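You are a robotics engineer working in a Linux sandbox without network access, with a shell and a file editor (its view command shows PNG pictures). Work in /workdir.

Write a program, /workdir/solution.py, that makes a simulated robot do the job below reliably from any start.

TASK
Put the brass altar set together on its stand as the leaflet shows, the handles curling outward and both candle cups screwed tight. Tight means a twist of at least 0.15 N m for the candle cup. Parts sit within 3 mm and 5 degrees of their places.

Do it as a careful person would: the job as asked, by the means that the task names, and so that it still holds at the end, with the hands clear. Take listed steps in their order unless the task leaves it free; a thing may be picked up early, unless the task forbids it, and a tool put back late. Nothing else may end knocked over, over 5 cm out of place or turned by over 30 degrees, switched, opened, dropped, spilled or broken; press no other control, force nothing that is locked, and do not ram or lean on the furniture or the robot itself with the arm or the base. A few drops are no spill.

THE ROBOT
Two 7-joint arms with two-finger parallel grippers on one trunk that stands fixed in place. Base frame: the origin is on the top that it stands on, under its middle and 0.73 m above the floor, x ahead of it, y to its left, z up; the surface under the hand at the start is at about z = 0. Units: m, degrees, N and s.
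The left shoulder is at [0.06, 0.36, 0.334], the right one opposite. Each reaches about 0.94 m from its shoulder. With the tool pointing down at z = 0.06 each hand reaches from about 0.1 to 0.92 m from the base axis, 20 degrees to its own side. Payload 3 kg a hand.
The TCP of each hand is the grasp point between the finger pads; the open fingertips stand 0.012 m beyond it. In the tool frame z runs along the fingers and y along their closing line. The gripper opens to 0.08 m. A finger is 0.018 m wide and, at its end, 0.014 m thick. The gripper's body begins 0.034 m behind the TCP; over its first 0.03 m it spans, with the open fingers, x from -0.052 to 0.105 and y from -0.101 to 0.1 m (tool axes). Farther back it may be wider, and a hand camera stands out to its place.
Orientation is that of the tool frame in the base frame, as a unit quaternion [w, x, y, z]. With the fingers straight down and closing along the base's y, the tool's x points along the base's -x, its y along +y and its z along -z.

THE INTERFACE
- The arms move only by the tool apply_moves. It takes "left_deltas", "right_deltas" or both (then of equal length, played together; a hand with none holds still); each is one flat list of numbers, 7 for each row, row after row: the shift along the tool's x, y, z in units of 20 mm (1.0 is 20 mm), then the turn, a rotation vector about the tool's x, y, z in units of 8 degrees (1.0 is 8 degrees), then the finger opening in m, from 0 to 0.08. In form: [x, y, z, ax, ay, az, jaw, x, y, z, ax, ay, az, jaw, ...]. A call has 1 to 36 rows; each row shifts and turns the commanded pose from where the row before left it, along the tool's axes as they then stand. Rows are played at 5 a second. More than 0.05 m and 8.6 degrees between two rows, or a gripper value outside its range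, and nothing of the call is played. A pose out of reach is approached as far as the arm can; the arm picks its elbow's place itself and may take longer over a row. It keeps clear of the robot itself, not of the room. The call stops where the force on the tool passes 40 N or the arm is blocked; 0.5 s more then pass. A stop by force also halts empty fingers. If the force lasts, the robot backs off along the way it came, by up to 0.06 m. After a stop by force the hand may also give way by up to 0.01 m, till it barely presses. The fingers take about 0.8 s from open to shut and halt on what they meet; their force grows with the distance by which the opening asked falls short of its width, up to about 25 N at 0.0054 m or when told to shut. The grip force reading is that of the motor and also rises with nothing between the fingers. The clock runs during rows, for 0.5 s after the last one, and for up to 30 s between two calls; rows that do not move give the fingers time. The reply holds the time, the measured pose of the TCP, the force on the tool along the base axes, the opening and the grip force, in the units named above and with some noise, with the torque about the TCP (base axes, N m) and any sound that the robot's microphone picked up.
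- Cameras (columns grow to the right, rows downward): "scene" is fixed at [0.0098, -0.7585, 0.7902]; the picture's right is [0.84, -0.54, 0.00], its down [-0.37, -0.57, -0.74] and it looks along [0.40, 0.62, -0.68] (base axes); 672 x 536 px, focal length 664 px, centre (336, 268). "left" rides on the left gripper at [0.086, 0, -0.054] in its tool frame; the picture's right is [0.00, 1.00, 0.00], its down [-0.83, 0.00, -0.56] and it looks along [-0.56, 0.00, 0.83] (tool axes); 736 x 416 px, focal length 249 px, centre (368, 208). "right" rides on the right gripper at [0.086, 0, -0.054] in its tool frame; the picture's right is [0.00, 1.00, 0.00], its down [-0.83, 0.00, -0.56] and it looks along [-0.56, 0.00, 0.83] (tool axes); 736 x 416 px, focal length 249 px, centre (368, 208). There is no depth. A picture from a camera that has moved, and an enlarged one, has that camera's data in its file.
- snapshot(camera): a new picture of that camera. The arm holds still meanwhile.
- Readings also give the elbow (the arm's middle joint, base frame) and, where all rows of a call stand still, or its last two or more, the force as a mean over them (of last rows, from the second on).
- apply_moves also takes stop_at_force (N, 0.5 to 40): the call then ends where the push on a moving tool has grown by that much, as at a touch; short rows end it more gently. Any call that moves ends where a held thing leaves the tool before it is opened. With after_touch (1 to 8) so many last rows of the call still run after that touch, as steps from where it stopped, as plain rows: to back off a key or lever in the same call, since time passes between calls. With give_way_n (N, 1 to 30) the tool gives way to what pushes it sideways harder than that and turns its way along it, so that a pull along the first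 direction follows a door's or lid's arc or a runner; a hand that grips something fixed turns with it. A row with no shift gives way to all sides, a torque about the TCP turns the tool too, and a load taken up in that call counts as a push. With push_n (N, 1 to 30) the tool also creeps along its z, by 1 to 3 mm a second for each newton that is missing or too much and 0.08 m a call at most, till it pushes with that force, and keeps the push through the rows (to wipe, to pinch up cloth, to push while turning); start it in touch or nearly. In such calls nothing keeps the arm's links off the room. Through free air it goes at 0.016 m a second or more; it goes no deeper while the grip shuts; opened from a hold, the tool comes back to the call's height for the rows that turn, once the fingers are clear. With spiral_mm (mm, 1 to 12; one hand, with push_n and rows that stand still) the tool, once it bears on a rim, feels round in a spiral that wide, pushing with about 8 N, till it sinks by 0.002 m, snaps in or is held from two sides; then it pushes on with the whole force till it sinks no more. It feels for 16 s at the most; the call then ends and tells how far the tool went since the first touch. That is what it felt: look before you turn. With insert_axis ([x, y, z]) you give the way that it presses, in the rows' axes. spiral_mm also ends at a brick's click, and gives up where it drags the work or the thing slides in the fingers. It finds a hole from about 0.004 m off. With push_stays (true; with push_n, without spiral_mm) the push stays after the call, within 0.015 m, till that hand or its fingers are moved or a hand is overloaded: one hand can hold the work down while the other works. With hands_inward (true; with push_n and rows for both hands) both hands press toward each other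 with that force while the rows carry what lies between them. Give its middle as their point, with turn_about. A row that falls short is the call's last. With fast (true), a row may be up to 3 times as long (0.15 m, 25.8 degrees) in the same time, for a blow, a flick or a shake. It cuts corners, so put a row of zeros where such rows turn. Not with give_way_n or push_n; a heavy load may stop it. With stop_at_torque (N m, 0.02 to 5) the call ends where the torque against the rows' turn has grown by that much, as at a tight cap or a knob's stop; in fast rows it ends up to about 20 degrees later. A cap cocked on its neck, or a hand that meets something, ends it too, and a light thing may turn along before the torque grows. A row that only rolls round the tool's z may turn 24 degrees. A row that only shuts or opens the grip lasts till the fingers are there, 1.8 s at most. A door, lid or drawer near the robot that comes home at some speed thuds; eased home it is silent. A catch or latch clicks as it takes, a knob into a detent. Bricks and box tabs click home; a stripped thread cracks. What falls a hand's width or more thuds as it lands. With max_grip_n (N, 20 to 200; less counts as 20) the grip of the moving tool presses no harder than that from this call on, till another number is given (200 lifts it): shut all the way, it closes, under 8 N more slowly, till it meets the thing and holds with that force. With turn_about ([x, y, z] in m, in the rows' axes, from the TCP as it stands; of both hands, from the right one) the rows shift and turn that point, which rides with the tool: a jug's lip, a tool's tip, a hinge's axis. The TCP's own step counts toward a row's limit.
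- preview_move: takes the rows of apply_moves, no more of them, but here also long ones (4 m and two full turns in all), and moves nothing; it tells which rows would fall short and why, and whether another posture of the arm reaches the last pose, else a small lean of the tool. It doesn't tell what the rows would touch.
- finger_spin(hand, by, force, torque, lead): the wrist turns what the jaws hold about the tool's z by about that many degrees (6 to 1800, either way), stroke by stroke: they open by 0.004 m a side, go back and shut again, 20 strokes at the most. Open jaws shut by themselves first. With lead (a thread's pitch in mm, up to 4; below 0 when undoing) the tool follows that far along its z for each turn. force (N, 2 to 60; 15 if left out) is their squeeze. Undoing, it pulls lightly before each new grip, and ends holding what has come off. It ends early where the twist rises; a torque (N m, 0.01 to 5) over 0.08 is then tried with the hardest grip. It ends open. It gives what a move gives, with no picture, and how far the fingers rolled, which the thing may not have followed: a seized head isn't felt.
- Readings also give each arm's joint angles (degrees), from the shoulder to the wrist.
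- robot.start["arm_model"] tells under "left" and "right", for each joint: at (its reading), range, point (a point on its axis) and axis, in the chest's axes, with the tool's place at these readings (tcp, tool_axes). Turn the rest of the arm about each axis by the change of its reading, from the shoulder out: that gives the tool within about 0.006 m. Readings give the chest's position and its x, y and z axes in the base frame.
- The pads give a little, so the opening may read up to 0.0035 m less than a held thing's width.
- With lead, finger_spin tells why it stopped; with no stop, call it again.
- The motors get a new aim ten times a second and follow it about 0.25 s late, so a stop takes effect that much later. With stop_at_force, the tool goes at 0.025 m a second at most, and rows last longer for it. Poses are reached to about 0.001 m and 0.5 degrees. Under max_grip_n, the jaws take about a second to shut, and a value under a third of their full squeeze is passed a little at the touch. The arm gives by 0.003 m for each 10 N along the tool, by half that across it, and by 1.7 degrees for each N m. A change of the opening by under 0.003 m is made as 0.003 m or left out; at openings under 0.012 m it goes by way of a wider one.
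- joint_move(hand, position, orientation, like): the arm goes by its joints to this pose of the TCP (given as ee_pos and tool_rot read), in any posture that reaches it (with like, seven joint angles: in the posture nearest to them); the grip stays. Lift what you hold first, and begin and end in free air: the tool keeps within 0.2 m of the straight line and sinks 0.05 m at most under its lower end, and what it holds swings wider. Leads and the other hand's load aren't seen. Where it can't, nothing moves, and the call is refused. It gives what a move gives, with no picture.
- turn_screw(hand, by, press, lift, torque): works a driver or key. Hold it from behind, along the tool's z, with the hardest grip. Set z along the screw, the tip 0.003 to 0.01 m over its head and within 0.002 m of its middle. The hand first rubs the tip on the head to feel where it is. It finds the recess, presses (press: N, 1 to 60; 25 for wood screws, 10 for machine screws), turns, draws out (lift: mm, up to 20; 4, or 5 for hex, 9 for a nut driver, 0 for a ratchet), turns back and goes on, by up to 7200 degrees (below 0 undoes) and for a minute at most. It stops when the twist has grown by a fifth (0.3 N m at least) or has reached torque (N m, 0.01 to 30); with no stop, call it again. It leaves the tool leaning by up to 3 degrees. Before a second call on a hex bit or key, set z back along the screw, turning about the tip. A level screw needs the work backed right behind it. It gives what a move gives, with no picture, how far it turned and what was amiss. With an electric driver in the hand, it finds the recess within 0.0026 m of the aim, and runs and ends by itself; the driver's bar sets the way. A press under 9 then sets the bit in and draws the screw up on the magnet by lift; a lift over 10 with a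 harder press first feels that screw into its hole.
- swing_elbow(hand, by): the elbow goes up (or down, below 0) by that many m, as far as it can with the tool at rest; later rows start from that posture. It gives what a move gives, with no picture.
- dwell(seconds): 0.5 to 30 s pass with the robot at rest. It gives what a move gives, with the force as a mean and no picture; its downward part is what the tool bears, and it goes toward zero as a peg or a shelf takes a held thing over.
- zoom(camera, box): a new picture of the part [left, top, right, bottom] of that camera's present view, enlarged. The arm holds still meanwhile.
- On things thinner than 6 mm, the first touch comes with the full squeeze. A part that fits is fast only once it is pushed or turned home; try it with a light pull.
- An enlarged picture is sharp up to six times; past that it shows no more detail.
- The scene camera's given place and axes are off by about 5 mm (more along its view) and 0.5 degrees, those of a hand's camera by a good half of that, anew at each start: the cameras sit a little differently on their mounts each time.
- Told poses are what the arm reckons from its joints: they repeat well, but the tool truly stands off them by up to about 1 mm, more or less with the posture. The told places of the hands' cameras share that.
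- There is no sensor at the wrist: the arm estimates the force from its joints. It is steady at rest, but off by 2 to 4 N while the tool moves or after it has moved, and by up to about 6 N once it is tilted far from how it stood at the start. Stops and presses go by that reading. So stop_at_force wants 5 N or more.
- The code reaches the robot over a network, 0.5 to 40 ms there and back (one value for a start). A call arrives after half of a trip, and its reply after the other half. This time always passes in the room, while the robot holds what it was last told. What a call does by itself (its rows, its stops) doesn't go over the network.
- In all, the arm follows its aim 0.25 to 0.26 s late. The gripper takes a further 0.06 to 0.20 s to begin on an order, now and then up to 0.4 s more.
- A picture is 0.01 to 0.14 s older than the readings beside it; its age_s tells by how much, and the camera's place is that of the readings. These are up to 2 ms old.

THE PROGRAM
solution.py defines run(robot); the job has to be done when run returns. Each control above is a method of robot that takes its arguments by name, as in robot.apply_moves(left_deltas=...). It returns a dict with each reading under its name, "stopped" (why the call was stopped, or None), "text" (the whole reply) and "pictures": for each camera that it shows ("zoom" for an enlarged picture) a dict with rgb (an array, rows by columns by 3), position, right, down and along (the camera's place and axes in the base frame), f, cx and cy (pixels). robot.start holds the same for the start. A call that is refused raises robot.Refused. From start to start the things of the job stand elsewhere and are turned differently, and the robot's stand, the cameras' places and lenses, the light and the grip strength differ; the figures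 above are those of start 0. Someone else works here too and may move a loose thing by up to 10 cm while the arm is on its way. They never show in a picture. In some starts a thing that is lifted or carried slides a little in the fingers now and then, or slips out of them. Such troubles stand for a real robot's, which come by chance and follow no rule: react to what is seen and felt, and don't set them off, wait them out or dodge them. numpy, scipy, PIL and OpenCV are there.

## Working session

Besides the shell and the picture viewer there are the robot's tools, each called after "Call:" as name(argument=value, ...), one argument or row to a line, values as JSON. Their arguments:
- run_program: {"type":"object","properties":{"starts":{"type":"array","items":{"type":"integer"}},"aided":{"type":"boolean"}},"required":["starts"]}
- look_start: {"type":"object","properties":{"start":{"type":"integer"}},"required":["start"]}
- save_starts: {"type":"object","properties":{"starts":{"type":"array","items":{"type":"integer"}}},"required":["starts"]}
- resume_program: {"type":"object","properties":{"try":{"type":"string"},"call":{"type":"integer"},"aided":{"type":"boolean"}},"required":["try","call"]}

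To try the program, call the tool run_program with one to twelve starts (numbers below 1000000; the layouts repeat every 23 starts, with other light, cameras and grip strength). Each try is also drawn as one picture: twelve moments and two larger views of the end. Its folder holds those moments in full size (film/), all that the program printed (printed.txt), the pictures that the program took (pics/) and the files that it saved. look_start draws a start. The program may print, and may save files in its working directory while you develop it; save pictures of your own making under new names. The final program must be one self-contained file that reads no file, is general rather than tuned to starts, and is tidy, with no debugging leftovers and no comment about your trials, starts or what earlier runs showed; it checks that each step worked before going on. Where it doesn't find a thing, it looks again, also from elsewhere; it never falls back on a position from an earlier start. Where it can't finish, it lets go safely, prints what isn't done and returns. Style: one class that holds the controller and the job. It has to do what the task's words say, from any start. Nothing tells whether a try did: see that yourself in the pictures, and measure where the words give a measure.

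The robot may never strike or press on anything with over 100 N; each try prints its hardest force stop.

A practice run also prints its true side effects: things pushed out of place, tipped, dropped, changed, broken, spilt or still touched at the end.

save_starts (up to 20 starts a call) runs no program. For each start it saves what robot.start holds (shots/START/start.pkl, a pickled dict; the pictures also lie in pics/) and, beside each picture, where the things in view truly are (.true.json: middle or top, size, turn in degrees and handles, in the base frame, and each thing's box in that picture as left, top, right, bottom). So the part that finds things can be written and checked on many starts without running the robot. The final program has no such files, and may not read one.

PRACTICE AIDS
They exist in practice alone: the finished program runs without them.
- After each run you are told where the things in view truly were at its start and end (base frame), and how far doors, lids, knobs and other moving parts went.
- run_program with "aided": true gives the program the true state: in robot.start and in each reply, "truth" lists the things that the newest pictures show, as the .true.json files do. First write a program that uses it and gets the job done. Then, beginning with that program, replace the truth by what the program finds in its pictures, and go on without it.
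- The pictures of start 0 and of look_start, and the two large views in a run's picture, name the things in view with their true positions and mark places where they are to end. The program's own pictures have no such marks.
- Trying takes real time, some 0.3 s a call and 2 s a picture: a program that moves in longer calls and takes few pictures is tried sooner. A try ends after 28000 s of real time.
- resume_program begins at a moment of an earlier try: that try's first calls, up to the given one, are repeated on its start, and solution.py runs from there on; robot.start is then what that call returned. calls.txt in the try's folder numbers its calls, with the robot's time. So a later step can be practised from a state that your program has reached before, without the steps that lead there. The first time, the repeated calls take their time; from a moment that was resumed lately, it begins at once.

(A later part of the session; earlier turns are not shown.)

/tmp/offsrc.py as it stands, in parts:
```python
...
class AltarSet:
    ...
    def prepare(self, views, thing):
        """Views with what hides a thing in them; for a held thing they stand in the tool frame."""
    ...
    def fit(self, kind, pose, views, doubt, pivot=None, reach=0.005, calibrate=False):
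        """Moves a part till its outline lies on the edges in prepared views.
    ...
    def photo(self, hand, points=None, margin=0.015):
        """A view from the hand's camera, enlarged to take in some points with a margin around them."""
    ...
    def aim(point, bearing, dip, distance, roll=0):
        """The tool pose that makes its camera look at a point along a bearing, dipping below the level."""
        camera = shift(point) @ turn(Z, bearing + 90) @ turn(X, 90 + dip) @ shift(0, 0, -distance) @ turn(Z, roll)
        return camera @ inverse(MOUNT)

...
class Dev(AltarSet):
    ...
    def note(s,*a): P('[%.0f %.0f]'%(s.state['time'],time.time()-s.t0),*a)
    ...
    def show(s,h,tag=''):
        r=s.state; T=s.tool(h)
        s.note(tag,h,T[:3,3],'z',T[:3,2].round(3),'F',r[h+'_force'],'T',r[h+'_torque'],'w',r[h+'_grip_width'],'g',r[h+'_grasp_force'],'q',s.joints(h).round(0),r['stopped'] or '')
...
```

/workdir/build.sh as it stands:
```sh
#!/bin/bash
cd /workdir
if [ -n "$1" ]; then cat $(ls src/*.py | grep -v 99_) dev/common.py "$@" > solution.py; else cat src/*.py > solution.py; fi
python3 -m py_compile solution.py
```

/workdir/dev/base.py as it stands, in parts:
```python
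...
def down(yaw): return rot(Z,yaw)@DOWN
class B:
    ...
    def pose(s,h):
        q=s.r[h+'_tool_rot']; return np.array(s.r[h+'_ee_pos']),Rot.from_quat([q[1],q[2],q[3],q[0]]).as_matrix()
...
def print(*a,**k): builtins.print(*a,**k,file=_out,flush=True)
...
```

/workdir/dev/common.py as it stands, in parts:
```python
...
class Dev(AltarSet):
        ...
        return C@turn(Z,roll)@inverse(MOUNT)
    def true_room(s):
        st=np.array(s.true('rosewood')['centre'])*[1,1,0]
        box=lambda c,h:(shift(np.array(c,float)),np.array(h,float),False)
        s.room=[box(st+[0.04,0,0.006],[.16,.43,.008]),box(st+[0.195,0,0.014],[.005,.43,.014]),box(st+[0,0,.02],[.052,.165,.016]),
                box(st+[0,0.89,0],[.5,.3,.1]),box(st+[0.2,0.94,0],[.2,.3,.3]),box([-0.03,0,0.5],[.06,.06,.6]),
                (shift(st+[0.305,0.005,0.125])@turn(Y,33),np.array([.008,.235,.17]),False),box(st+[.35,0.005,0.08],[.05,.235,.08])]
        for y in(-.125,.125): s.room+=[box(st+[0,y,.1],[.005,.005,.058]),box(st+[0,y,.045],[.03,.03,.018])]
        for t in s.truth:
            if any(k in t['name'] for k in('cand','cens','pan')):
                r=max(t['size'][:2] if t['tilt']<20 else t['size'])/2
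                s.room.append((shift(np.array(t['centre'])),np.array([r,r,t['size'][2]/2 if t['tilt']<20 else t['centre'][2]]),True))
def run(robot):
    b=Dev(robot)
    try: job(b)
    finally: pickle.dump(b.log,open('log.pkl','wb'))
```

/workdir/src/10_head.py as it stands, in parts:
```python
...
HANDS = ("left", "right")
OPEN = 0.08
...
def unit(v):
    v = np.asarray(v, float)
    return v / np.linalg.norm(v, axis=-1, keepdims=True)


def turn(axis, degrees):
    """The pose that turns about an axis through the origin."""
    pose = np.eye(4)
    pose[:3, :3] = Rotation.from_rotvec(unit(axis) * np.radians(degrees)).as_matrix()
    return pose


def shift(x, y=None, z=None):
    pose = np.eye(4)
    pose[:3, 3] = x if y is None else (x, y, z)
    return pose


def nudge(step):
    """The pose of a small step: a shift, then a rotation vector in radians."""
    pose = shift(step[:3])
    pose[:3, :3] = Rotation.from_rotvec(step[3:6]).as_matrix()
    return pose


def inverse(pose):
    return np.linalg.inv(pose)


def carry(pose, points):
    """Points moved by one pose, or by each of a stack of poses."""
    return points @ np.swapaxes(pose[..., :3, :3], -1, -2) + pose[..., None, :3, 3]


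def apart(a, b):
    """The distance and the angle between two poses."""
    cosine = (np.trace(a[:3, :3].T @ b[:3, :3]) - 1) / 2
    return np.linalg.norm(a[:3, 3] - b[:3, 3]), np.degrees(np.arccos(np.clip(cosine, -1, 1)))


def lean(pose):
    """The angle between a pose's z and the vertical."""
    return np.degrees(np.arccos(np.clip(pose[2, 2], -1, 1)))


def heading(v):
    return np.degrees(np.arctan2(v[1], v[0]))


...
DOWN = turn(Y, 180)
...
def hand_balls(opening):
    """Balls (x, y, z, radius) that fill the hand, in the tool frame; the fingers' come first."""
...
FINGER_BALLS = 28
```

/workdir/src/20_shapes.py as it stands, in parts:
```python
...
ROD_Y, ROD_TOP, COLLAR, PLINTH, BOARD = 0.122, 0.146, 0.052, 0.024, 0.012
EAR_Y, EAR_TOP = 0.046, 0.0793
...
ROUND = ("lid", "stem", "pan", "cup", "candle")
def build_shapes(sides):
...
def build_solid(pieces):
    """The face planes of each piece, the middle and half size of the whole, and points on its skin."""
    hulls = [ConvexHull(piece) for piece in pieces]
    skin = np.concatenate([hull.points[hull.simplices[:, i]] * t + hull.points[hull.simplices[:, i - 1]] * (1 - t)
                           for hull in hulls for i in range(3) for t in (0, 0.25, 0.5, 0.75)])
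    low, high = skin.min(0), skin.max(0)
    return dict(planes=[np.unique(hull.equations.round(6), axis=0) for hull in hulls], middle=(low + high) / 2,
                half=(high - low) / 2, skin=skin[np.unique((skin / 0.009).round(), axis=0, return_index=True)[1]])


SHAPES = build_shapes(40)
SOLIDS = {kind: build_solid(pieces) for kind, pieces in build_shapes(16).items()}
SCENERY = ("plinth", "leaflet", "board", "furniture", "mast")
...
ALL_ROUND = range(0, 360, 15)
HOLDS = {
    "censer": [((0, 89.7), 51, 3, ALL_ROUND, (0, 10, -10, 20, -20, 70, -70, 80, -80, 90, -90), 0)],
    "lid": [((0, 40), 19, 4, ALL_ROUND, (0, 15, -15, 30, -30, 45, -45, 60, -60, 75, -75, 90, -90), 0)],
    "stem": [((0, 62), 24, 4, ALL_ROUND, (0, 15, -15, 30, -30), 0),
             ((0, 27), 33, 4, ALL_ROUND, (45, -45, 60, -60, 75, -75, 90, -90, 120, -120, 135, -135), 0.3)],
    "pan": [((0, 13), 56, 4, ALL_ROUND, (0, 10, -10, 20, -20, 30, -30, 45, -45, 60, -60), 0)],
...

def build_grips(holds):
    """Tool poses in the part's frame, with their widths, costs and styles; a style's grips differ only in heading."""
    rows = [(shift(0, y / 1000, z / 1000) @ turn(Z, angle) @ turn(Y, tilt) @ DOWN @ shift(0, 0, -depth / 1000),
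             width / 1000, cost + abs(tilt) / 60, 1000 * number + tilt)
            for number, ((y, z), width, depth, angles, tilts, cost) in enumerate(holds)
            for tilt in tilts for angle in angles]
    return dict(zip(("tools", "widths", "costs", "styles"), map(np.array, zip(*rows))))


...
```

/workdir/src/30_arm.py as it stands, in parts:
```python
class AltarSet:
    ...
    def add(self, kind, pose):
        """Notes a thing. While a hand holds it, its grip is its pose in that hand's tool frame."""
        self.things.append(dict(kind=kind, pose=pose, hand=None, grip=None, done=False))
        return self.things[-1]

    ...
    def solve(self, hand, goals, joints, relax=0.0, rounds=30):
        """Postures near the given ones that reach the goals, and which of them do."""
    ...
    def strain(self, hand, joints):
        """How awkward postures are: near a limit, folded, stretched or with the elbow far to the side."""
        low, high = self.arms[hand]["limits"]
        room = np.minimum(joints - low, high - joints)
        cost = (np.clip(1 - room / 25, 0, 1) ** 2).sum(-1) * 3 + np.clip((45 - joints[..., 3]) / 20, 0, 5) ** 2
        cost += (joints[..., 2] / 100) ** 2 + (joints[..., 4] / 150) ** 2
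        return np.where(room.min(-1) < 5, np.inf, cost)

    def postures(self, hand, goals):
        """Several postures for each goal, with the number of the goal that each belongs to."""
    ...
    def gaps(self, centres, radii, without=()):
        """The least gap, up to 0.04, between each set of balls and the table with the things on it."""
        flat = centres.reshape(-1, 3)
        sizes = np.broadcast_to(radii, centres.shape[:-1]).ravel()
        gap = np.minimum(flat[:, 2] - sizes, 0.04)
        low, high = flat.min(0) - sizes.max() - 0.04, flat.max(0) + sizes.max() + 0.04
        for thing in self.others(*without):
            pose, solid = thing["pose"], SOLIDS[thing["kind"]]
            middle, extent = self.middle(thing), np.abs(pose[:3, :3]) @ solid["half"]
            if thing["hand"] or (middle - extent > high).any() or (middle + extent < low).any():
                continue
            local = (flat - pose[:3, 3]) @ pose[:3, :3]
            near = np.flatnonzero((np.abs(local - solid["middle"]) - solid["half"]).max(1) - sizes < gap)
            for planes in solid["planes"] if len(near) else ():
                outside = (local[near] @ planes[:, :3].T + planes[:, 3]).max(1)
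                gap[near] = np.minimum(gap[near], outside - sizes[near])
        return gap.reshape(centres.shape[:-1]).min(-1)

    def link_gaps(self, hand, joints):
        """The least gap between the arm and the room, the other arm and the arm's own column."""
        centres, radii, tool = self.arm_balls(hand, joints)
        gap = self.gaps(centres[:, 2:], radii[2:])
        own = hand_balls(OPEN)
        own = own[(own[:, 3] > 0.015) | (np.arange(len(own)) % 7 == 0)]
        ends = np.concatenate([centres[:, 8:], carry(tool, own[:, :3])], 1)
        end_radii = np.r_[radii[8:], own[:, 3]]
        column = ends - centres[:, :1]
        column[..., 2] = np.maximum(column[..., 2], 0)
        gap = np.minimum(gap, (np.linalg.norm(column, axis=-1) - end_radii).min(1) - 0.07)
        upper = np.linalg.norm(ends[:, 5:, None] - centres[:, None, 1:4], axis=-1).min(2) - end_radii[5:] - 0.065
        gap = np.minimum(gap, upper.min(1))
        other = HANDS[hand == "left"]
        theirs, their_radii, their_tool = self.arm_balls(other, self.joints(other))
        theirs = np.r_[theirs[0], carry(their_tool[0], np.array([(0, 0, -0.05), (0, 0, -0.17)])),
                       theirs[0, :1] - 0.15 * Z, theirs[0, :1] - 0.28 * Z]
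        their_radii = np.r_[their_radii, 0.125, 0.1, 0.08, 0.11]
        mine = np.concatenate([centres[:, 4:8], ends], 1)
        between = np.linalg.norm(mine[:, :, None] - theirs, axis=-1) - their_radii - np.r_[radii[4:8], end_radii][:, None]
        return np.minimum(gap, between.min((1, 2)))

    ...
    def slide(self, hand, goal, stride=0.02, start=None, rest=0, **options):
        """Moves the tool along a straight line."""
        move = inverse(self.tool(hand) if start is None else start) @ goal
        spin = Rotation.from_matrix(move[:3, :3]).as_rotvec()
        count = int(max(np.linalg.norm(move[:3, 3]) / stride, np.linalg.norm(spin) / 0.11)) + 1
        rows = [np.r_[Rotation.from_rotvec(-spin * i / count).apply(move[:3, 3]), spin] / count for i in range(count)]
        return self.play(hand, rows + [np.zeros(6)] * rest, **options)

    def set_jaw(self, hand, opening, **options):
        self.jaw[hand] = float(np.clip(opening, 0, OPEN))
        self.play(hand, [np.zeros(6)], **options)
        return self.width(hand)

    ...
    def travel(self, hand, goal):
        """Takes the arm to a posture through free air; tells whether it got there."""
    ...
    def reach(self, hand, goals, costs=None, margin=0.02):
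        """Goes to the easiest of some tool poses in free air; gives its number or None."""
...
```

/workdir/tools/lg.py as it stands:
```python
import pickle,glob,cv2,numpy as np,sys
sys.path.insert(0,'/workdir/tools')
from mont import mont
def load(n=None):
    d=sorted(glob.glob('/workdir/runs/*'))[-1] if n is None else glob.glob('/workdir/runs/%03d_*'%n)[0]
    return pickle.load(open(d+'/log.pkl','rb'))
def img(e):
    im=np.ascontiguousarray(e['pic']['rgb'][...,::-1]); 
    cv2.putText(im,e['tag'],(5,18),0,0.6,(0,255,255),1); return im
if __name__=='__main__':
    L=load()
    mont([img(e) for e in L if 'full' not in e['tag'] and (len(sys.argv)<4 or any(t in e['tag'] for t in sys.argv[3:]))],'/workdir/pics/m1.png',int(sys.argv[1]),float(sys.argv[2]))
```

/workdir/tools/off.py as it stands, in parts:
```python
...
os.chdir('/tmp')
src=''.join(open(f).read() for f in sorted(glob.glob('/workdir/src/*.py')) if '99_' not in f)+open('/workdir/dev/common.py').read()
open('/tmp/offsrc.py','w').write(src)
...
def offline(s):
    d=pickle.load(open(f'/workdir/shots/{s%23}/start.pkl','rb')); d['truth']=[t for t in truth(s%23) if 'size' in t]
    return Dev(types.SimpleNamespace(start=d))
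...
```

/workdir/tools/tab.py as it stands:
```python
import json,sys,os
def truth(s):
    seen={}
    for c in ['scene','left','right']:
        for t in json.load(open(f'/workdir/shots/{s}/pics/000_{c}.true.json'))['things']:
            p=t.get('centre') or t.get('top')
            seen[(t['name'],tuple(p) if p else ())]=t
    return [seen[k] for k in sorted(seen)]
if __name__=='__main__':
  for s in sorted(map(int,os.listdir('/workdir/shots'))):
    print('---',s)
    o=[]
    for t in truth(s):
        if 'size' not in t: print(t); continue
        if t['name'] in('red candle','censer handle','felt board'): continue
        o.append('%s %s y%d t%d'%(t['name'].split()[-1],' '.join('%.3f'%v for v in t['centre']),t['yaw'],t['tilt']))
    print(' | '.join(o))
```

```bash
cd /workdir && python3 - <<'EOF'
s=open('src/20_shapes.py').read()
s=s.replace('''SHAPES = build_shapes(40)
''','''def outside(kind, points):
    """How far points, given in a thing's frame, lie outside it; near its edges the figure falls a little short."""
    return np.min([(points @ planes[:, :3].T + planes[:, 3]).max(-1) for planes in SOLIDS[kind]["planes"]], 0)


SHAPES = build_shapes(40)
''')
a=s.index("def build_grips")
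s=s[:a]+'''def build_grips(kind):
    """Tool poses in the part's frame, with their widths, costs and styles; a style's grips differ only in heading."""
    rows = []
    for number, ((y, z), width, depth, angles, tilts, cost) in enumerate(HOLDS[kind]):
        balls = hand_balls(width / 1000 + 0.01)
        for tilt in tilts:
            for angle in angles:
                tool = shift(0, y / 1000, z / 1000) @ turn(Z, angle) @ turn(Y, tilt) @ DOWN @ shift(0, 0, -depth / 1000)
                if (outside(kind, carry(tool, balls[:, :3])) - balls[:, 3]).min() > -0.001:
                    rows.append((tool, width / 1000, cost + abs(tilt) / 60, 1000 * number + tilt))
    return dict(zip(("tools", "widths", "costs", "styles"), map(np.array, zip(*rows))))


GRIPS = {kind: build_grips(kind) for kind in HOLDS}
STANDOFF = shift(0, 0, -0.07)
'''
open('src/20_shapes.py','w').write(s)
s=open('src/30_arm.py').read()
s=s.replace('''            for planes in solid["planes"] if len(near) else ():
                outside = (local[near] @ planes[:, :3].T + planes[:, 3]).max(1)
                gap[near] = np.minimum(gap[near], outside - sizes[near])
''','''            if len(near):
                gap[near] = np.minimum(gap[near], outside(thing["kind"], local[near]) - sizes[near])
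''')
open('src/30_arm.py','w').write(s)
EOF
cat > src/60_handle.py <<'EOF'

    # ------------------------------------------------------------ choosing grips

    def stances(self, thing, tools, widths, rise, hands=HANDS):
        """For tool poses at which a part is taken or let go: the opening, and for each hand a cost and a posture.

        The hand must be free to leave such a pose backward, and upward by the rise. The cost is infinite where it
        is not.
        """
        penalty = np.full(len(tools), np.inf)
        openings = np.zeros(len(tools))
        ways = [tools @ shift(0, 0, share * STANDOFF[2, 3]) for share in (0, 0.33, 0.67, 1)]
        ways += [shift(0, 0, share * rise) @ tools for share in (0.33, 0.67, 1)]
        for slack, extra in ((0.018, 0.0), (0.01, 0.7)):
            for width in np.unique(widths):
                balls = hand_balls(min(OPEN, width + slack))
                balls[FINGER_BALLS:, 3] += 0.003
                some = np.flatnonzero((widths == width) & (tools[:, 2, 2] < 0.1) & (penalty > extra))
                gap = np.full(len(some), 0.04)
                for way in ways:
                    if len(some):
                        gap = np.minimum(gap, self.gaps(carry(way[some], balls[:, :3]), balls[:, 3], [thing]))
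                        some, gap = some[gap > 0.0008], gap[gap > 0.0008]
                cost = extra + 1.5 * np.clip(1 - gap / 0.008, 0, 1) ** 2
                some, cost = some[cost < penalty[some]], cost[cost < penalty[some]]
                penalty[some], openings[some] = cost, min(OPEN, width + slack)
        found = dict(openings=openings)
        for hand in hands:
            costs, best = np.full(len(tools), np.inf), np.zeros((len(tools), 7))
            found[hand] = costs, best
            wrists = np.linalg.norm(tools[:, :3, 3] - 0.2 * tools[:, :3, 2] - self.arms[hand]["points"][1], axis=1)
            some = np.flatnonzero(np.isfinite(penalty) & (wrists < 0.85))
            index, joints = self.postures(hand, tools[some]) if len(some) else ([], [])
            if not len(index):
                continue
            index = some[index]
            cost = penalty[index]
            for way, weight in ((ways[0], 1.0), (ways[3], 0.25), (ways[-1], 0.25)):
                near, reached = self.solve(hand, way[index], joints, rounds=6)
                gap = self.link_gaps(hand, near, alone=True)
                cost = cost + weight * (self.strain(hand, near) + np.clip(1 - gap / 0.03, 0, 1))
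                cost[~reached | (gap < 0.008)] = np.inf
            order = np.argsort(-cost)
            costs[index[order]], best[index[order]] = cost[order], joints[order]
        return found

    def grips_at(self, thing, pose, rise=0.06, styles=None, hands=HANDS):
        """The stances of all of a part's grips, or of those of some styles, with the part at some pose."""
        grips = GRIPS[thing["kind"]]
        tools = pose @ grips["tools"]
        if styles is not None:
            tools[~np.isin(grips["styles"], styles), :3, :3] = np.eye(3)
        return self.stances(thing, tools, grips["widths"], rise, hands)

    @staticmethod
    def best_pair(kind, takes, puts, any_heading):
        """The cost, the hand and the number of the grip that serves best both to take a part and to put it down."""
        grips = GRIPS[kind]
        pairs = []
        for hand in HANDS:
            after = puts[hand][0]
            if any_heading:
                after = np.where(grips["styles"][:, None] == grips["styles"], after, np.inf).min(1)
            total = takes[hand][0] + after + grips["costs"]
            pairs.append((total.min(), hand, total.argmin()))
        return min(pairs)
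EOF
python3 - <<'EOF'
s=open('/workdir/src/30_arm.py').read()
s=s.replace('''    def link_gaps(self, hand, joints):
        """The least gap between the arm and the room, the other arm and the arm's own column."""''','''    def link_gaps(self, hand, joints, alone=False):
        """The least gap between the arm and the room, its own column and, unless alone, the other arm."""''')
s=s.replace('''        other = HANDS[hand == "left"]
        theirs,''','''        if alone:
            return gap
        other = HANDS[hand == "left"]
        theirs,''')
open('/workdir/src/30_arm.py','w').write(s)
s=open('/workdir/dev/common.py').read()
a=s.index("    def true_room"); z=s.index("def run(")
s=s[:a]+'''    def true_room(s):
        seen=set()
        for t in s.truth:
            k=kindof(t); key=(t['name'],tuple(t.get('centre',())))
            if key in seen: continue
            seen.add(key)
            if 'leaflet' in t['name']: s.add('leaflet',shift(t['centre'][0],t['centre'][1],0)@turn(Z,t['yaw']+90))
            if not k: continue
            th=s.add(k,tpose(t))
            if k=='stand':
                s.stand=th
                for o in('plinth','board','furniture'): s.add(o,th['pose'].copy())
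            if k=='handle': s.add('block',th['pose'].copy())
            if k=='candle': s.add('ring',th['pose'].copy())
        s.add('mast',np.eye(4))
    def of(s,kind,side=0):
        return max((t for t in s.things if t['kind']==kind),key=lambda t:side*t['pose'][1,3])
def kindof(t): return {k:k for k in('stand','censer','lid','stem','pan','cup','candle','handle')}.get(t['name'].split()[-1])
def tpose(t):
    k=kindof(t); c=np.array(t['centre'])
    H=dict(censer=.103,lid=.055,stem=.066,pan=.018,cup=.036,candle=.075,handle=.07,stand=.146)[k]
    if k=='stand': return shift(c[0],c[1],.012)
    if k=='censer': R=turn(Z,t['yaw']+90) if t['tilt']<10 else turn(Y,t['tilt'])
    elif k=='handle': return shift(c)@turn(Z,t['yaw']-90)@shift(0,-.007,-.035)
    else: R=turn(Z,t['yaw'])@turn(Y,t['tilt'])
    return shift(c)@R@shift(0,0,-H/2)
'''+s[z:]
open('/workdir/dev/common.py','w').write(s)
EOF
cat > /tmp/t9.py <<'EOF'
exec(open('/workdir/tools/off.py').read())
print({k:len(g['costs']) for k,g in GRIPS.items()})
for k,g in GRIPS.items(): print(k,dict(zip(*[x.tolist() for x in np.unique(g['styles'],return_counts=True)])))
for s in (2,0,3,12):
    b=offline(s); b.true_room(); st=b.stand['pose']; print('start',s,st[:2,3])
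    cen=st@shift(0,0,.015)
    for kind,side,goal,rise in [('censer',0,cen,.04),('handle',1,cen@shift(0,EAR_Y,.0673),.04),('handle',-1,cen@turn(Z,180)@shift(0,EAR_Y,.0673),.04),('lid',0,cen@shift(0,0,.095),.04)]+[(k,sd,st@shift(0,sd*ROD_Y,z),r) for k,z,r in(('stem',.052,.12),('pan',.118,.05),('cup',.136,.04),('candle',.152,.05)) for sd in(1,-1)]:
        th=b.of(kind,side); t=time.time()
        T=b.grips_at(th,th['pose']); U=b.grips_at(th,goal,rise)
        c,h,i=b.best_pair(kind,T,U,kind in ROUND); g=GRIPS[kind]
        sty=lambda R:{hh[0]:sorted(set(g['styles'][np.isfinite(R[hh][0])].tolist())) for hh in HANDS}
        print(kind,side,'%.1fs'%(time.time()-t),'%.2f'%c,h,g['styles'][i],*(('\n   take',sty(T),'\n   put',sty(U)) if (s==2 and side>=0) or not np.isfinite(c) else ()))
        th['pose']=goal
EOF
python3 /tmp/t9.py
```

```text
{'censer': 208, 'lid': 312, 'stem': 408, 'pan': 264, 'cup': 504, 'candle': 312, 'handle': 32}
censer {-90: 10, -80: 10, -70: 24, -20: 24, -10: 24, 0: 24, 10: 24, 20: 24, 70: 24, 80: 10, 90: 10}
lid {-90: 24, -75: 24, -60: 24, -45: 24, -30: 24, -15: 24, 0: 24, 15: 24, 30: 24, 45: 24, 60: 24, 75: 24, 90: 24}
stem {-30: 24, -15: 24, 0: 24, 15: 24, 30: 24, 865: 24, 880: 24, 910: 24, 925: 24, 940: 24, 955: 24, 1045: 24, 1060: 24, 1075: 24, 1090: 24, 1120: 24, 1135: 24}
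pan {-60: 24, -45: 24, -30: 24, -20: 24, -10: 24, 0: 24, 10: 24, 20: 24, 30: 24, 45: 24, 60: 24}
cup {-150: 24, -135: 24, -120: 24, -90: 24, -75: 24, -60: 24, -50: 24, -40: 24, -30: 24, -15: 24, 0: 24, 15: 24, 30: 24, 40: 24, 50: 24, 60: 24, 75: 24, 90: 24, 120: 24, 135: 24, 150: 24}
candle {-30: 24, -15: 24, 0: 24, 15: 24, 30: 24, 910: 24, 925: 24, 940: 24, 955: 24, 1045: 24, 1060: 24, 1075: 24, 1090: 24}
handle {-90: 2, -60: 2, -45: 2, -30: 2, -15: 2, 15: 2, 30: 2, 45: 2, 60: 2, 90: 2, 910: 2, 925: 2, 940: 2, 1060: 2, 1075: 2, 1090: 2}
start 2 [ 0.335 -0.005]
censer 0 0.9s 0.17 left 10 
   take {'l': [-70, -20, -10, 0, 10, 20, 70, 80, 90], 'r': [-70, -20, 20, 70]} 
   put {'l': [-70, -20, -10, 0, 10, 20, 70], 'r': [-70, -20, -10, 0, 10, 20, 70]}
handle 1 0.2s 0.27 right 15 
   take {'l': [-15, 15], 'r': [-15, 15]} 
   put {'l': [-45, -30, -15, 15, 30, 45], 'r': [-45, -30, -15, 15, 30, 45]}
handle -1 0.2s 0.27 left 15
lid 0 1.1s 0.27 left -15 
   take {'l': [-45, -30, -15, 15, 30, 45, 60], 'r': [-45, -30, -15, 15, 30, 45, 60, 75]} 
   put {'l': [-75, -60, -45, -30, -15, 0, 15, 30, 45, 60, 75], 'r': [-75, -60, -45, -30, -15, 0, 15, 30, 45, 60, 75]}
stem 1 0.9s 0.46 right 0 
   take {'l': [-30, 30, 955, 1045, 1060], 'r': [-30, -15, 0, 15, 30, 1045]} 
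   put {'l': [-30, -15, 0, 15, 30, 940, 1045, 1060, 1075], 'r': [-30, -15, 0, 15, 30, 940, 1045, 1060]}
stem -1 1.0s 0.38 left 0
pan 1 1.3s 0.35 right 0 
   take {'l': [45], 'r': [-30, -20, -10, 0, 10, 20, 30, 45]} 
   put {'l': [-60, -45, -30, -20, -10, 0, 10, 20, 30, 45, 60], 'r': [-60, -45, -30, -20, -10, 0, 10, 20, 30, 45, 60]}
pan -1 1.2s 0.95 left -20
cup 1 1.1s 3.30 left 75 
   take {'l': [-120, -90, -75, -60, 60, 75, 90, 120, 135], 'r': []} 
   put {'l': [-90, -75, -60, -50, -40, -30, -15, 0, 15, 30, 40, 50, 60, 75, 90], 'r': [-75, -60, -50, -40, -30, -15, 0, 15, 30, 40, 50, 60, 75]}
cup -1 1.1s 3.08 right -90
candle 1 1.4s 0.00 right 0 
   take {'l': [-30, -15, 0, 15, 30, 955, 1045, 1060, 1075], 'r': [-30, -15, 0, 15, 30, 1045, 1060]} 
   put {'l': [-30, -15, 0, 15, 30, 910, 925, 940, 955, 1045, 1060, 1075, 1090], 'r': [-30, -15, 0, 15, 30, 925, 940, 955, 1045, 1060, 1075]}
candle -1 1.5s 0.00 left 0
start 0 [ 0.335 -0.005]
censer 0 0.6s inf left 0 
   take {'l': [-90, -80, -70, 70, 80, 90], 'r': []} 
   put {'l': [-70, -20, -10, 0, 10, 20, 70], 'r': [-70, -20, -10, 0, 10, 20, 70]}
handle 1 0.2s 0.27 right 15
handle -1 0.2s 0.31 left 15
lid 0 1.3s 0.27 left 15
stem 1 0.6s inf left 0 
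   take {'l': [], 'r': []} 
   put {'l': [-30, -15, 0, 15, 30, 940, 1045, 1060, 1075, 1090], 'r': [-30, -15, 0, 15, 30, 940, 1045, 1060]}
stem -1 0.6s 1.81 right 940
pan 1 1.4s 0.59 right 0
pan -1 1.3s 0.62 left 10
cup 1 1.3s 1.40 left -40
cup -1 1.3s inf left 0 
   take {'l': [], 'r': []} 
   put {'l': [-75, -60, -50, -40, -30, -15, 0, 15, 30, 40, 50, 60, 75], 'r': [-90, -75, -60, -50, -40, -30, -15, 0, 15, 30, 40, 50, 60, 75, 90]}
candle 1 1.6s 0.00 right 0
candle -1 1.5s 0.00 left 0
start 3 [0.285 0.145]
censer 0 0.9s 2.15 left 70
handle 1 0.2s 0.75 right 15
handle -1 0.2s 0.77 left 15
lid 0 1.1s 0.80 left 45
stem 1 1.0s 1.22 right -15
stem -1 1.2s 0.61 left 0
pan 1 1.2s 2.44 left 45
pan -1 1.1s 0.29 right 0
cup 1 1.1s inf left 0 
   take {'l': [], 'r': []} 
   put {'l': [-90, -75, -60, -50, -40, -30, 30, 40, 50, 60, 75, 90], 'r': [-75, -60, -50, -40, -30, -15, 0, 15, 30, 40, 50, 60, 75]}
cup -1 1.1s inf left 0 
   take {'l': [], 'r': []} 
   put {'l': [-90, -75, -60, -50, -40, -30, -15, 0, 15, 30, 40, 50, 60, 75, 90], 'r': [-90, -75, -60, -50, -40, -30, -15, 0, 15, 30, 40, 50, 60, 75, 90]}
candle 1 1.4s 0.26 right -15
candle -1 1.5s 0.00 right 0
start 12 [0.335 0.145]
censer 0 0.6s inf left 0 
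   take {'l': [], 'r': []} 
   put {'l': [-70, -20, -10, 0, 10, 20, 70], 'r': [-70, -20, -10, 0, 10, 20, 70]}
handle 1 0.2s 0.34 right 15
handle -1 0.2s 0.35 left 15
lid 0 1.3s 0.46 left -15
stem 1 0.9s 0.45 right 0
stem -1 1.1s 0.38 left 0
pan 1 1.2s 1.71 left 45
pan -1 1.5s 0.29 left 0
cup 1 1.1s 1.84 left 90
cup -1 1.2s 0.97 right -50
candle 1 1.2s 0.08 right 0
candle -1 1.3s 0.00 left 0
```

```bash
cd /workdir && python3 - <<'EOF'
s=open('src/20_shapes.py').read()
s=s.replace('''    return dict(planes=[np.unique(hull.equations.round(6), axis=0) for hull in hulls], middle=(low + high) / 2,
                half=(high - low) / 2, skin=skin[np.unique((skin / 0.009).round(), axis=0, return_index=True)[1]])''','''    bevels = unit([v for v in np.mgrid[-1:2, -1:2, -1:2].reshape(3, -1).T if v.any()])
    planes = [np.unique(np.r_[hull.equations, np.c_[bevels, -(hull.points @ bevels.T).max(0)]].round(6), axis=0)
              for hull in hulls]
    return dict(planes=planes, middle=(low + high) / 2, half=(high - low) / 2,
                skin=skin[np.unique((skin / 0.009).round(), axis=0, return_index=True)[1]])''')
open('src/20_shapes.py','w').write(s)
EOF
cat >> src/60_handle.py <<'EOF'

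    # ------------------------------------------------------------ taking and putting down

    def skin(self, thing):
        pose = self.tool(thing["hand"]) @ thing["grip"] if thing["hand"] else thing["pose"]
        return carry(pose, SOLIDS[thing["kind"]]["skin"])

    def confirm(self, thing, views, doubt=(0.002, 0.002, 0.001, 1.5, 1.5, 4)):
        """Measures a thing that stands where it is thought to; tells whether it is there."""
        found = self.fit(thing["kind"], thing["pose"], self.prepare(views, thing), doubt)
        self.note("confirm", thing["kind"], "%.2f" % found["match"], found["count"],
                  (inverse(thing["pose"]) @ found["pose"])[:3, 3] * 1000, "%.1f" % apart(thing["pose"], found["pose"])[1])
        if found["match"] > 0.55:
            thing["pose"] = found["pose"]
        return found["match"] > 0.55

    def measure_grip(self, thing, views):
        """Measures how a part sits in the fingers; tells whether that could be seen."""
        found = self.fit(thing["kind"], thing["grip"], self.prepare(views, thing), (0.001, 0.001, 0.001, 1, 3, 1),
                         pivot=(0, 0, 0.003))
        step = found["pose"] @ inverse(thing["grip"])
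        self.note("in hand", thing["kind"], "%.2f" % found["match"], found["count"], step[:3, 3] * 1000,
                  Rotation.from_matrix(step[:3, :3]).as_rotvec(degrees=True), "w", self.width(thing["hand"]))
        if found["match"] > 0.55:
            thing["grip"] = found["pose"]
        return found["match"] > 0.55

    def make_way(self, hand):
        """Parks the other arm."""
        other = HANDS[hand == "left"]
        side = 1 if other == "left" else -1
        rest = shift(0.27, side * 0.62, 0.5) @ turn(Z, side * 50) @ DOWN
        if apart(self.tool(other), rest)[0] > 0.02:
            self.reach(other, [rest])

    def take(self, thing, hand, number, joints, opening):
        """Takes a part with one of its grips and lifts it."""
        grip = GRIPS[thing["kind"]]["tools"][number]
        self.make_way(hand)
        self.set_jaw(hand, OPEN)
        if not self.travel(hand, self.solve(hand, (thing["pose"] @ grip @ STANDOFF)[None], [joints])[0][0]):
            return False
        if not self.confirm(thing, [self.photo(hand, self.skin(thing))]):
            return False
        self.set_jaw(hand, opening)
        goal = thing["pose"] @ grip
        stopped = self.creep(hand, goal, STANDOFF[2, 3] * goal[:3, 2] * np.array([[0.45], [0.2], [0]]), 12)
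        self.note("at grip", stopped, (inverse(goal) @ self.tool(hand))[:3, 3] * 1000)
        self.set_jaw(hand, 0)
        thing.update(hand=hand, grip=inverse(self.tool(hand)) @ thing["pose"])
        self.load[hand] = thing
        self.show(hand, "shut")
        self.slide(hand, shift(0, 0, 0.06) @ self.tool(hand), stride=0.01)
        self.show(hand, "lifted")
        return self.measure_grip(thing, [self.photo(hand, self.skin(thing))])

    def creep(self, hand, goal, offsets, force):
        """Nears a pose by way of offsets from it, making up for half of each miss; tells why it stopped."""
        start = self.tool(hand)
        for offset in offsets:
            station = shift(offset) @ goal
            stopped = self.slide(hand, station, stride=0.01, start=start, stop_at_force=force)
            if stopped:
                return stopped
            miss = inverse(station) @ self.tool(hand)
            start = station @ nudge(np.r_[miss[:3, 3], Rotation.from_matrix(miss[:3, :3]).as_rotvec()] / 2)
        return None

    def carry_to(self, thing, goal, rise, any_heading):
        """Brings a held part over its place; gives the place as it is headed there and the opening to let go with."""
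        hand = thing["hand"]
        goals = np.array([goal @ turn(Z, angle) for angle in (ALL_ROUND if any_heading else [0])])
        tools = goals @ inverse(thing["grip"])
        found = self.stances(thing, tools, np.full(len(tools), self.width(hand)), rise, [hand])
        costs, joints = found[hand]
        costs = costs + np.abs(joints - self.joints(hand)).sum(1) / 600
        for i in np.argsort(costs)[:4]:
            above = self.solve(hand, (shift(0, 0, rise) @ tools[i])[None], [joints[i]])[0][0]
            if np.isfinite(costs[i]) and self.travel(hand, above):
                return goals[i], found["openings"][i]
        return None, None

    def let_go(self, thing, opening):
        hand = thing["hand"]
        thing.update(pose=self.tool(hand) @ thing["grip"], hand=None, grip=None)
        self.load[hand] = None
        self.set_jaw(hand, opening)
        self.slide(hand, self.tool(hand) @ STANDOFF, stride=0.012)
EOF
cat > dev/phys.py <<'EOF'
def calibrate(b):
    st=b.stand; mid=st['pose'][:3,3]+[0,0,.04]
    for h in HANDS:
        b.make_way(h); V=[]
        for az,el in ((0,85),(180,55),(0,50),(90,55),(-90,55)):
            if b.reach(h,[b.aim(mid,az+d,el,.26,r) for d in (0,20,-20) for r in (0,180)]) is not None:
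                b.tag='stand'; V.append(b.photo(h,b.skin(st)))
        f=b.fit('stand',st['pose'],b.prepare(V,st),[.01]*3+[.3,.3,3],reach=.008,calibrate=True)
        b.mount[h]=b.mount[h]@f['mount']; st['pose']=f['pose']
        b.note('calibrated',h,f['match'],f['pose'][:3,3],f['mount'][:3,3]*1000)
def pickfor(b,th,goal,rise,styles=None):
    k=th['kind']; T=b.grips_at(th,th['pose'],styles=styles); U=b.grips_at(th,goal,rise,styles=styles)
    c,h,i=b.best_pair(k,T,U,k in ROUND); b.note('=====',k,'plan',c,h,GRIPS[k]['styles'][i])
    if not np.isfinite(c): return False
    b.tag=k
    return b.take(th,h,i,T[h][1][i],T['openings'][i])
def insert(b,th,base,seat,depth,look,release=True):
    h=th['hand']; rise=depth+.025
    goal,op=b.carry_to(th,base['pose']@seat,rise,th['kind'] in ROUND)
    if goal is None: b.note('no carry'); return
    seat=inverse(base['pose'])@goal
    b.tag=th['kind']+'_over'
    v=b.photo(h,np.r_[b.skin(th),look])
    b.measure_grip(th,[v]); b.confirm(base,[v],(.002,.002,.001,.2,.2,.5))
    tool=base['pose']@seat@inverse(th['grip'])
    s=b.creep(h,tool,np.outer([depth+.015,depth+.008,depth+.003],Z),12)
    b.note('above',s,(b.tool(h)[:3,3]-tool[:3,3])*1000,'ang %.2f'%apart(b.tool(h),tool)[1]); b.show(h)
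    s=b.slide(h,shift(0,0,-.008)@tool,stride=.005,start=shift(0,0,depth+.003)@tool,stop_at_force=10)
    b.note('down',s,(b.tool(h)[:3,3]-tool[:3,3])*1000); b.show(h)
    b.tag=th['kind']+'_down'; v=b.photo(h,np.r_[b.skin(th),look]); b.measure_grip(th,[v])
    b.note('part in base',(inverse(base['pose'])@b.tool(h)@th['grip'])[:3,3]*1000)
    if release:
        b.let_go(th,op); b.tag=th['kind']+'_after'; b.confirm(th,[b.photo(h,np.r_[b.skin(th),look])])
        b.note('part in base',(inverse(base['pose'])@th['pose'])[:3,3]*1000,'lean %.1f'%lean(th['pose']))
    return op
def post(b,sd): return carry(b.stand['pose']@shift(0,sd*ROD_Y,0),np.array([[.034,.034,.028],[-.034,-.034,.028],[.034,-.034,.028],[-.034,.034,.028],[0,0,.146]]))
EOF
cat > dev/e11.py <<'EOF'
def job(b):
    b.true_room(); calibrate(b); st=b.stand
    cen=b.of('censer'); seat=shift(0,0,.015)
    if pickfor(b,cen,st['pose']@seat,.04,[0]): insert(b,cen,st,seat,.009,b.skin(st))
    for sd in (1,-1):
        th=b.of('handle',sd); seat=turn(Z,90-90*sd)@shift(0,EAR_Y,EAR_TOP-.012)
        if pickfor(b,th,cen['pose']@seat,.04,[0]): insert(b,th,cen,seat,.012,b.skin(cen))
    th=b.of('lid'); seat=shift(0,0,.095)
    if pickfor(b,th,cen['pose']@seat,.04): insert(b,th,cen,seat,.008,b.skin(cen))
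    for k,z,d in (('stem',.052,.094),('pan',.118,.028)):
        for th,sd in [(b.of(k,sd),sd) for sd in (1,-1)]:
            seat=shift(0,sd*ROD_Y,z)
            if pickfor(b,th,st['pose']@seat,d+.025): insert(b,th,st,seat,d,post(b,sd))
EOF
./build.sh dev/phys.py dev/e11.py; python3 /tmp/t9.py | head -9
```

```text
{'censer': 216, 'lid': 312, 'stem': 408, 'pan': 264, 'cup': 504, 'candle': 312, 'handle': 34}
censer {-90: 10, -80: 14, -70: 24, -20: 24, -10: 24, 0: 24, 10: 24, 20: 24, 70: 24, 80: 14, 90: 10}
lid {-90: 24, -75: 24, -60: 24, -45: 24, -30: 24, -15: 24, 0: 24, 15: 24, 30: 24, 45: 24, 60: 24, 75: 24, 90: 24}
stem {-30: 24, -15: 24, 0: 24, 15: 24, 30: 24, 865: 24, 880: 24, 910: 24, 925: 24, 940: 24, 955: 24, 1045: 24, 1060: 24, 1075: 24, 1090: 24, 1120: 24, 1135: 24}
pan {-60: 24, -45: 24, -30: 24, -20: 24, -10: 24, 0: 24, 10: 24, 20: 24, 30: 24, 45: 24, 60: 24}
cup {-150: 24, -135: 24, -120: 24, -90: 24, -75: 24, -60: 24, -50: 24, -40: 24, -30: 24, -15: 24, 0: 24, 15: 24, 30: 24, 40: 24, 50: 24, 60: 24, 75: 24, 90: 24, 120: 24, 135: 24, 150: 24}
candle {-30: 24, -15: 24, 0: 24, 15: 24, 30: 24, 910: 24, 925: 24, 940: 24, 955: 24, 1045: 24, 1060: 24, 1075: 24, 1090: 24}
handle {-90: 2, -60: 2, -45: 2, -30: 2, -15: 2, 0: 2, 15: 2, 30: 2, 45: 2, 60: 2, 90: 2, 910: 2, 925: 2, 940: 2, 1060: 2, 1075: 2, 1090: 2}
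start 2 [ 0.335 -0.005]
```

Call:
run_program(
  starts=[2],
  aided=true,
)

```text
start 2: the program ran to its end; ended at 301 s after 220 calls; force stops 0; side effects: none; picture: runs/011_start2/film.png
truly, at the start (base frame, m): brass censer middle [0.47, 0.395, 0.064], turned -90.0 degrees; censer handle middle [0.45, 0.077, 0.049], turned 90.0 degrees; censer handle middle [0.45, -0.087, 0.049], turned -90.0 degrees; censer lid middle [0.324, -0.409, 0.04], turned 94.0 degrees; candlestick stem middle [0.297, 0.39, 0.045], turned 129.0 degrees; drip pan middle [0.25, 0.284, 0.021], turned 105.0 degrees; red candle middle [0.45, 0.155, 0.05], turned -90.0 degrees; candlestick stem middle [0.483, -0.232, 0.045], turned -15.0 degrees; drip pan middle [0.407, -0.402, 0.021], turned 98.0 degrees; red candle middle [0.45, -0.165, 0.05], turned -90.0 degrees; candle cup middle [0.387, 0.412, 0.026], turned -170.0 degrees; candle cup middle [0.39, -0.254, 0.026], turned 43.0 degrees; altar set leaflet middle [0.64, -0.005, 0.133], turned -90.0 degrees; felt board middle [0.375, -0.005, 0.014], turned -90.0 degrees; rosewood stand middle [0.335, -0.005, 0.085], turned -90.0 degrees
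truly, at the end (base frame, m): brass censer middle [0.336, -0.005, 0.081], turned -90.0 degrees; censer handle middle [0.336, 0.047, 0.13], turned 91.0 degrees; censer handle middle [0.336, -0.057, 0.13], turned -91.0 degrees; censer lid middle [0.337, -0.005, 0.152], turned 31.0 degrees; drip pan middle [0.25, 0.284, 0.021], turned 105.0 degrees; red candle middle [0.45, 0.155, 0.05], turned -90.0 degrees; candlestick stem middle [0.335, -0.128, 0.097], turned -49.0 degrees; drip pan middle [0.334, -0.127, 0.139], turned 105.0 degrees; red candle middle [0.45, -0.165, 0.05], turned -90.0 degrees; candle cup middle [0.392, -0.257, 0.026], turned -47.0 degrees; rosewood stand middle [0.335, -0.005, 0.085], turned -90.0 degrees; felt board middle [0.375, -0.005, 0.014], turned -90.0 degrees; altar set leaflet middle [0.64, -0.005, 0.133], turned -90.0 degrees
```

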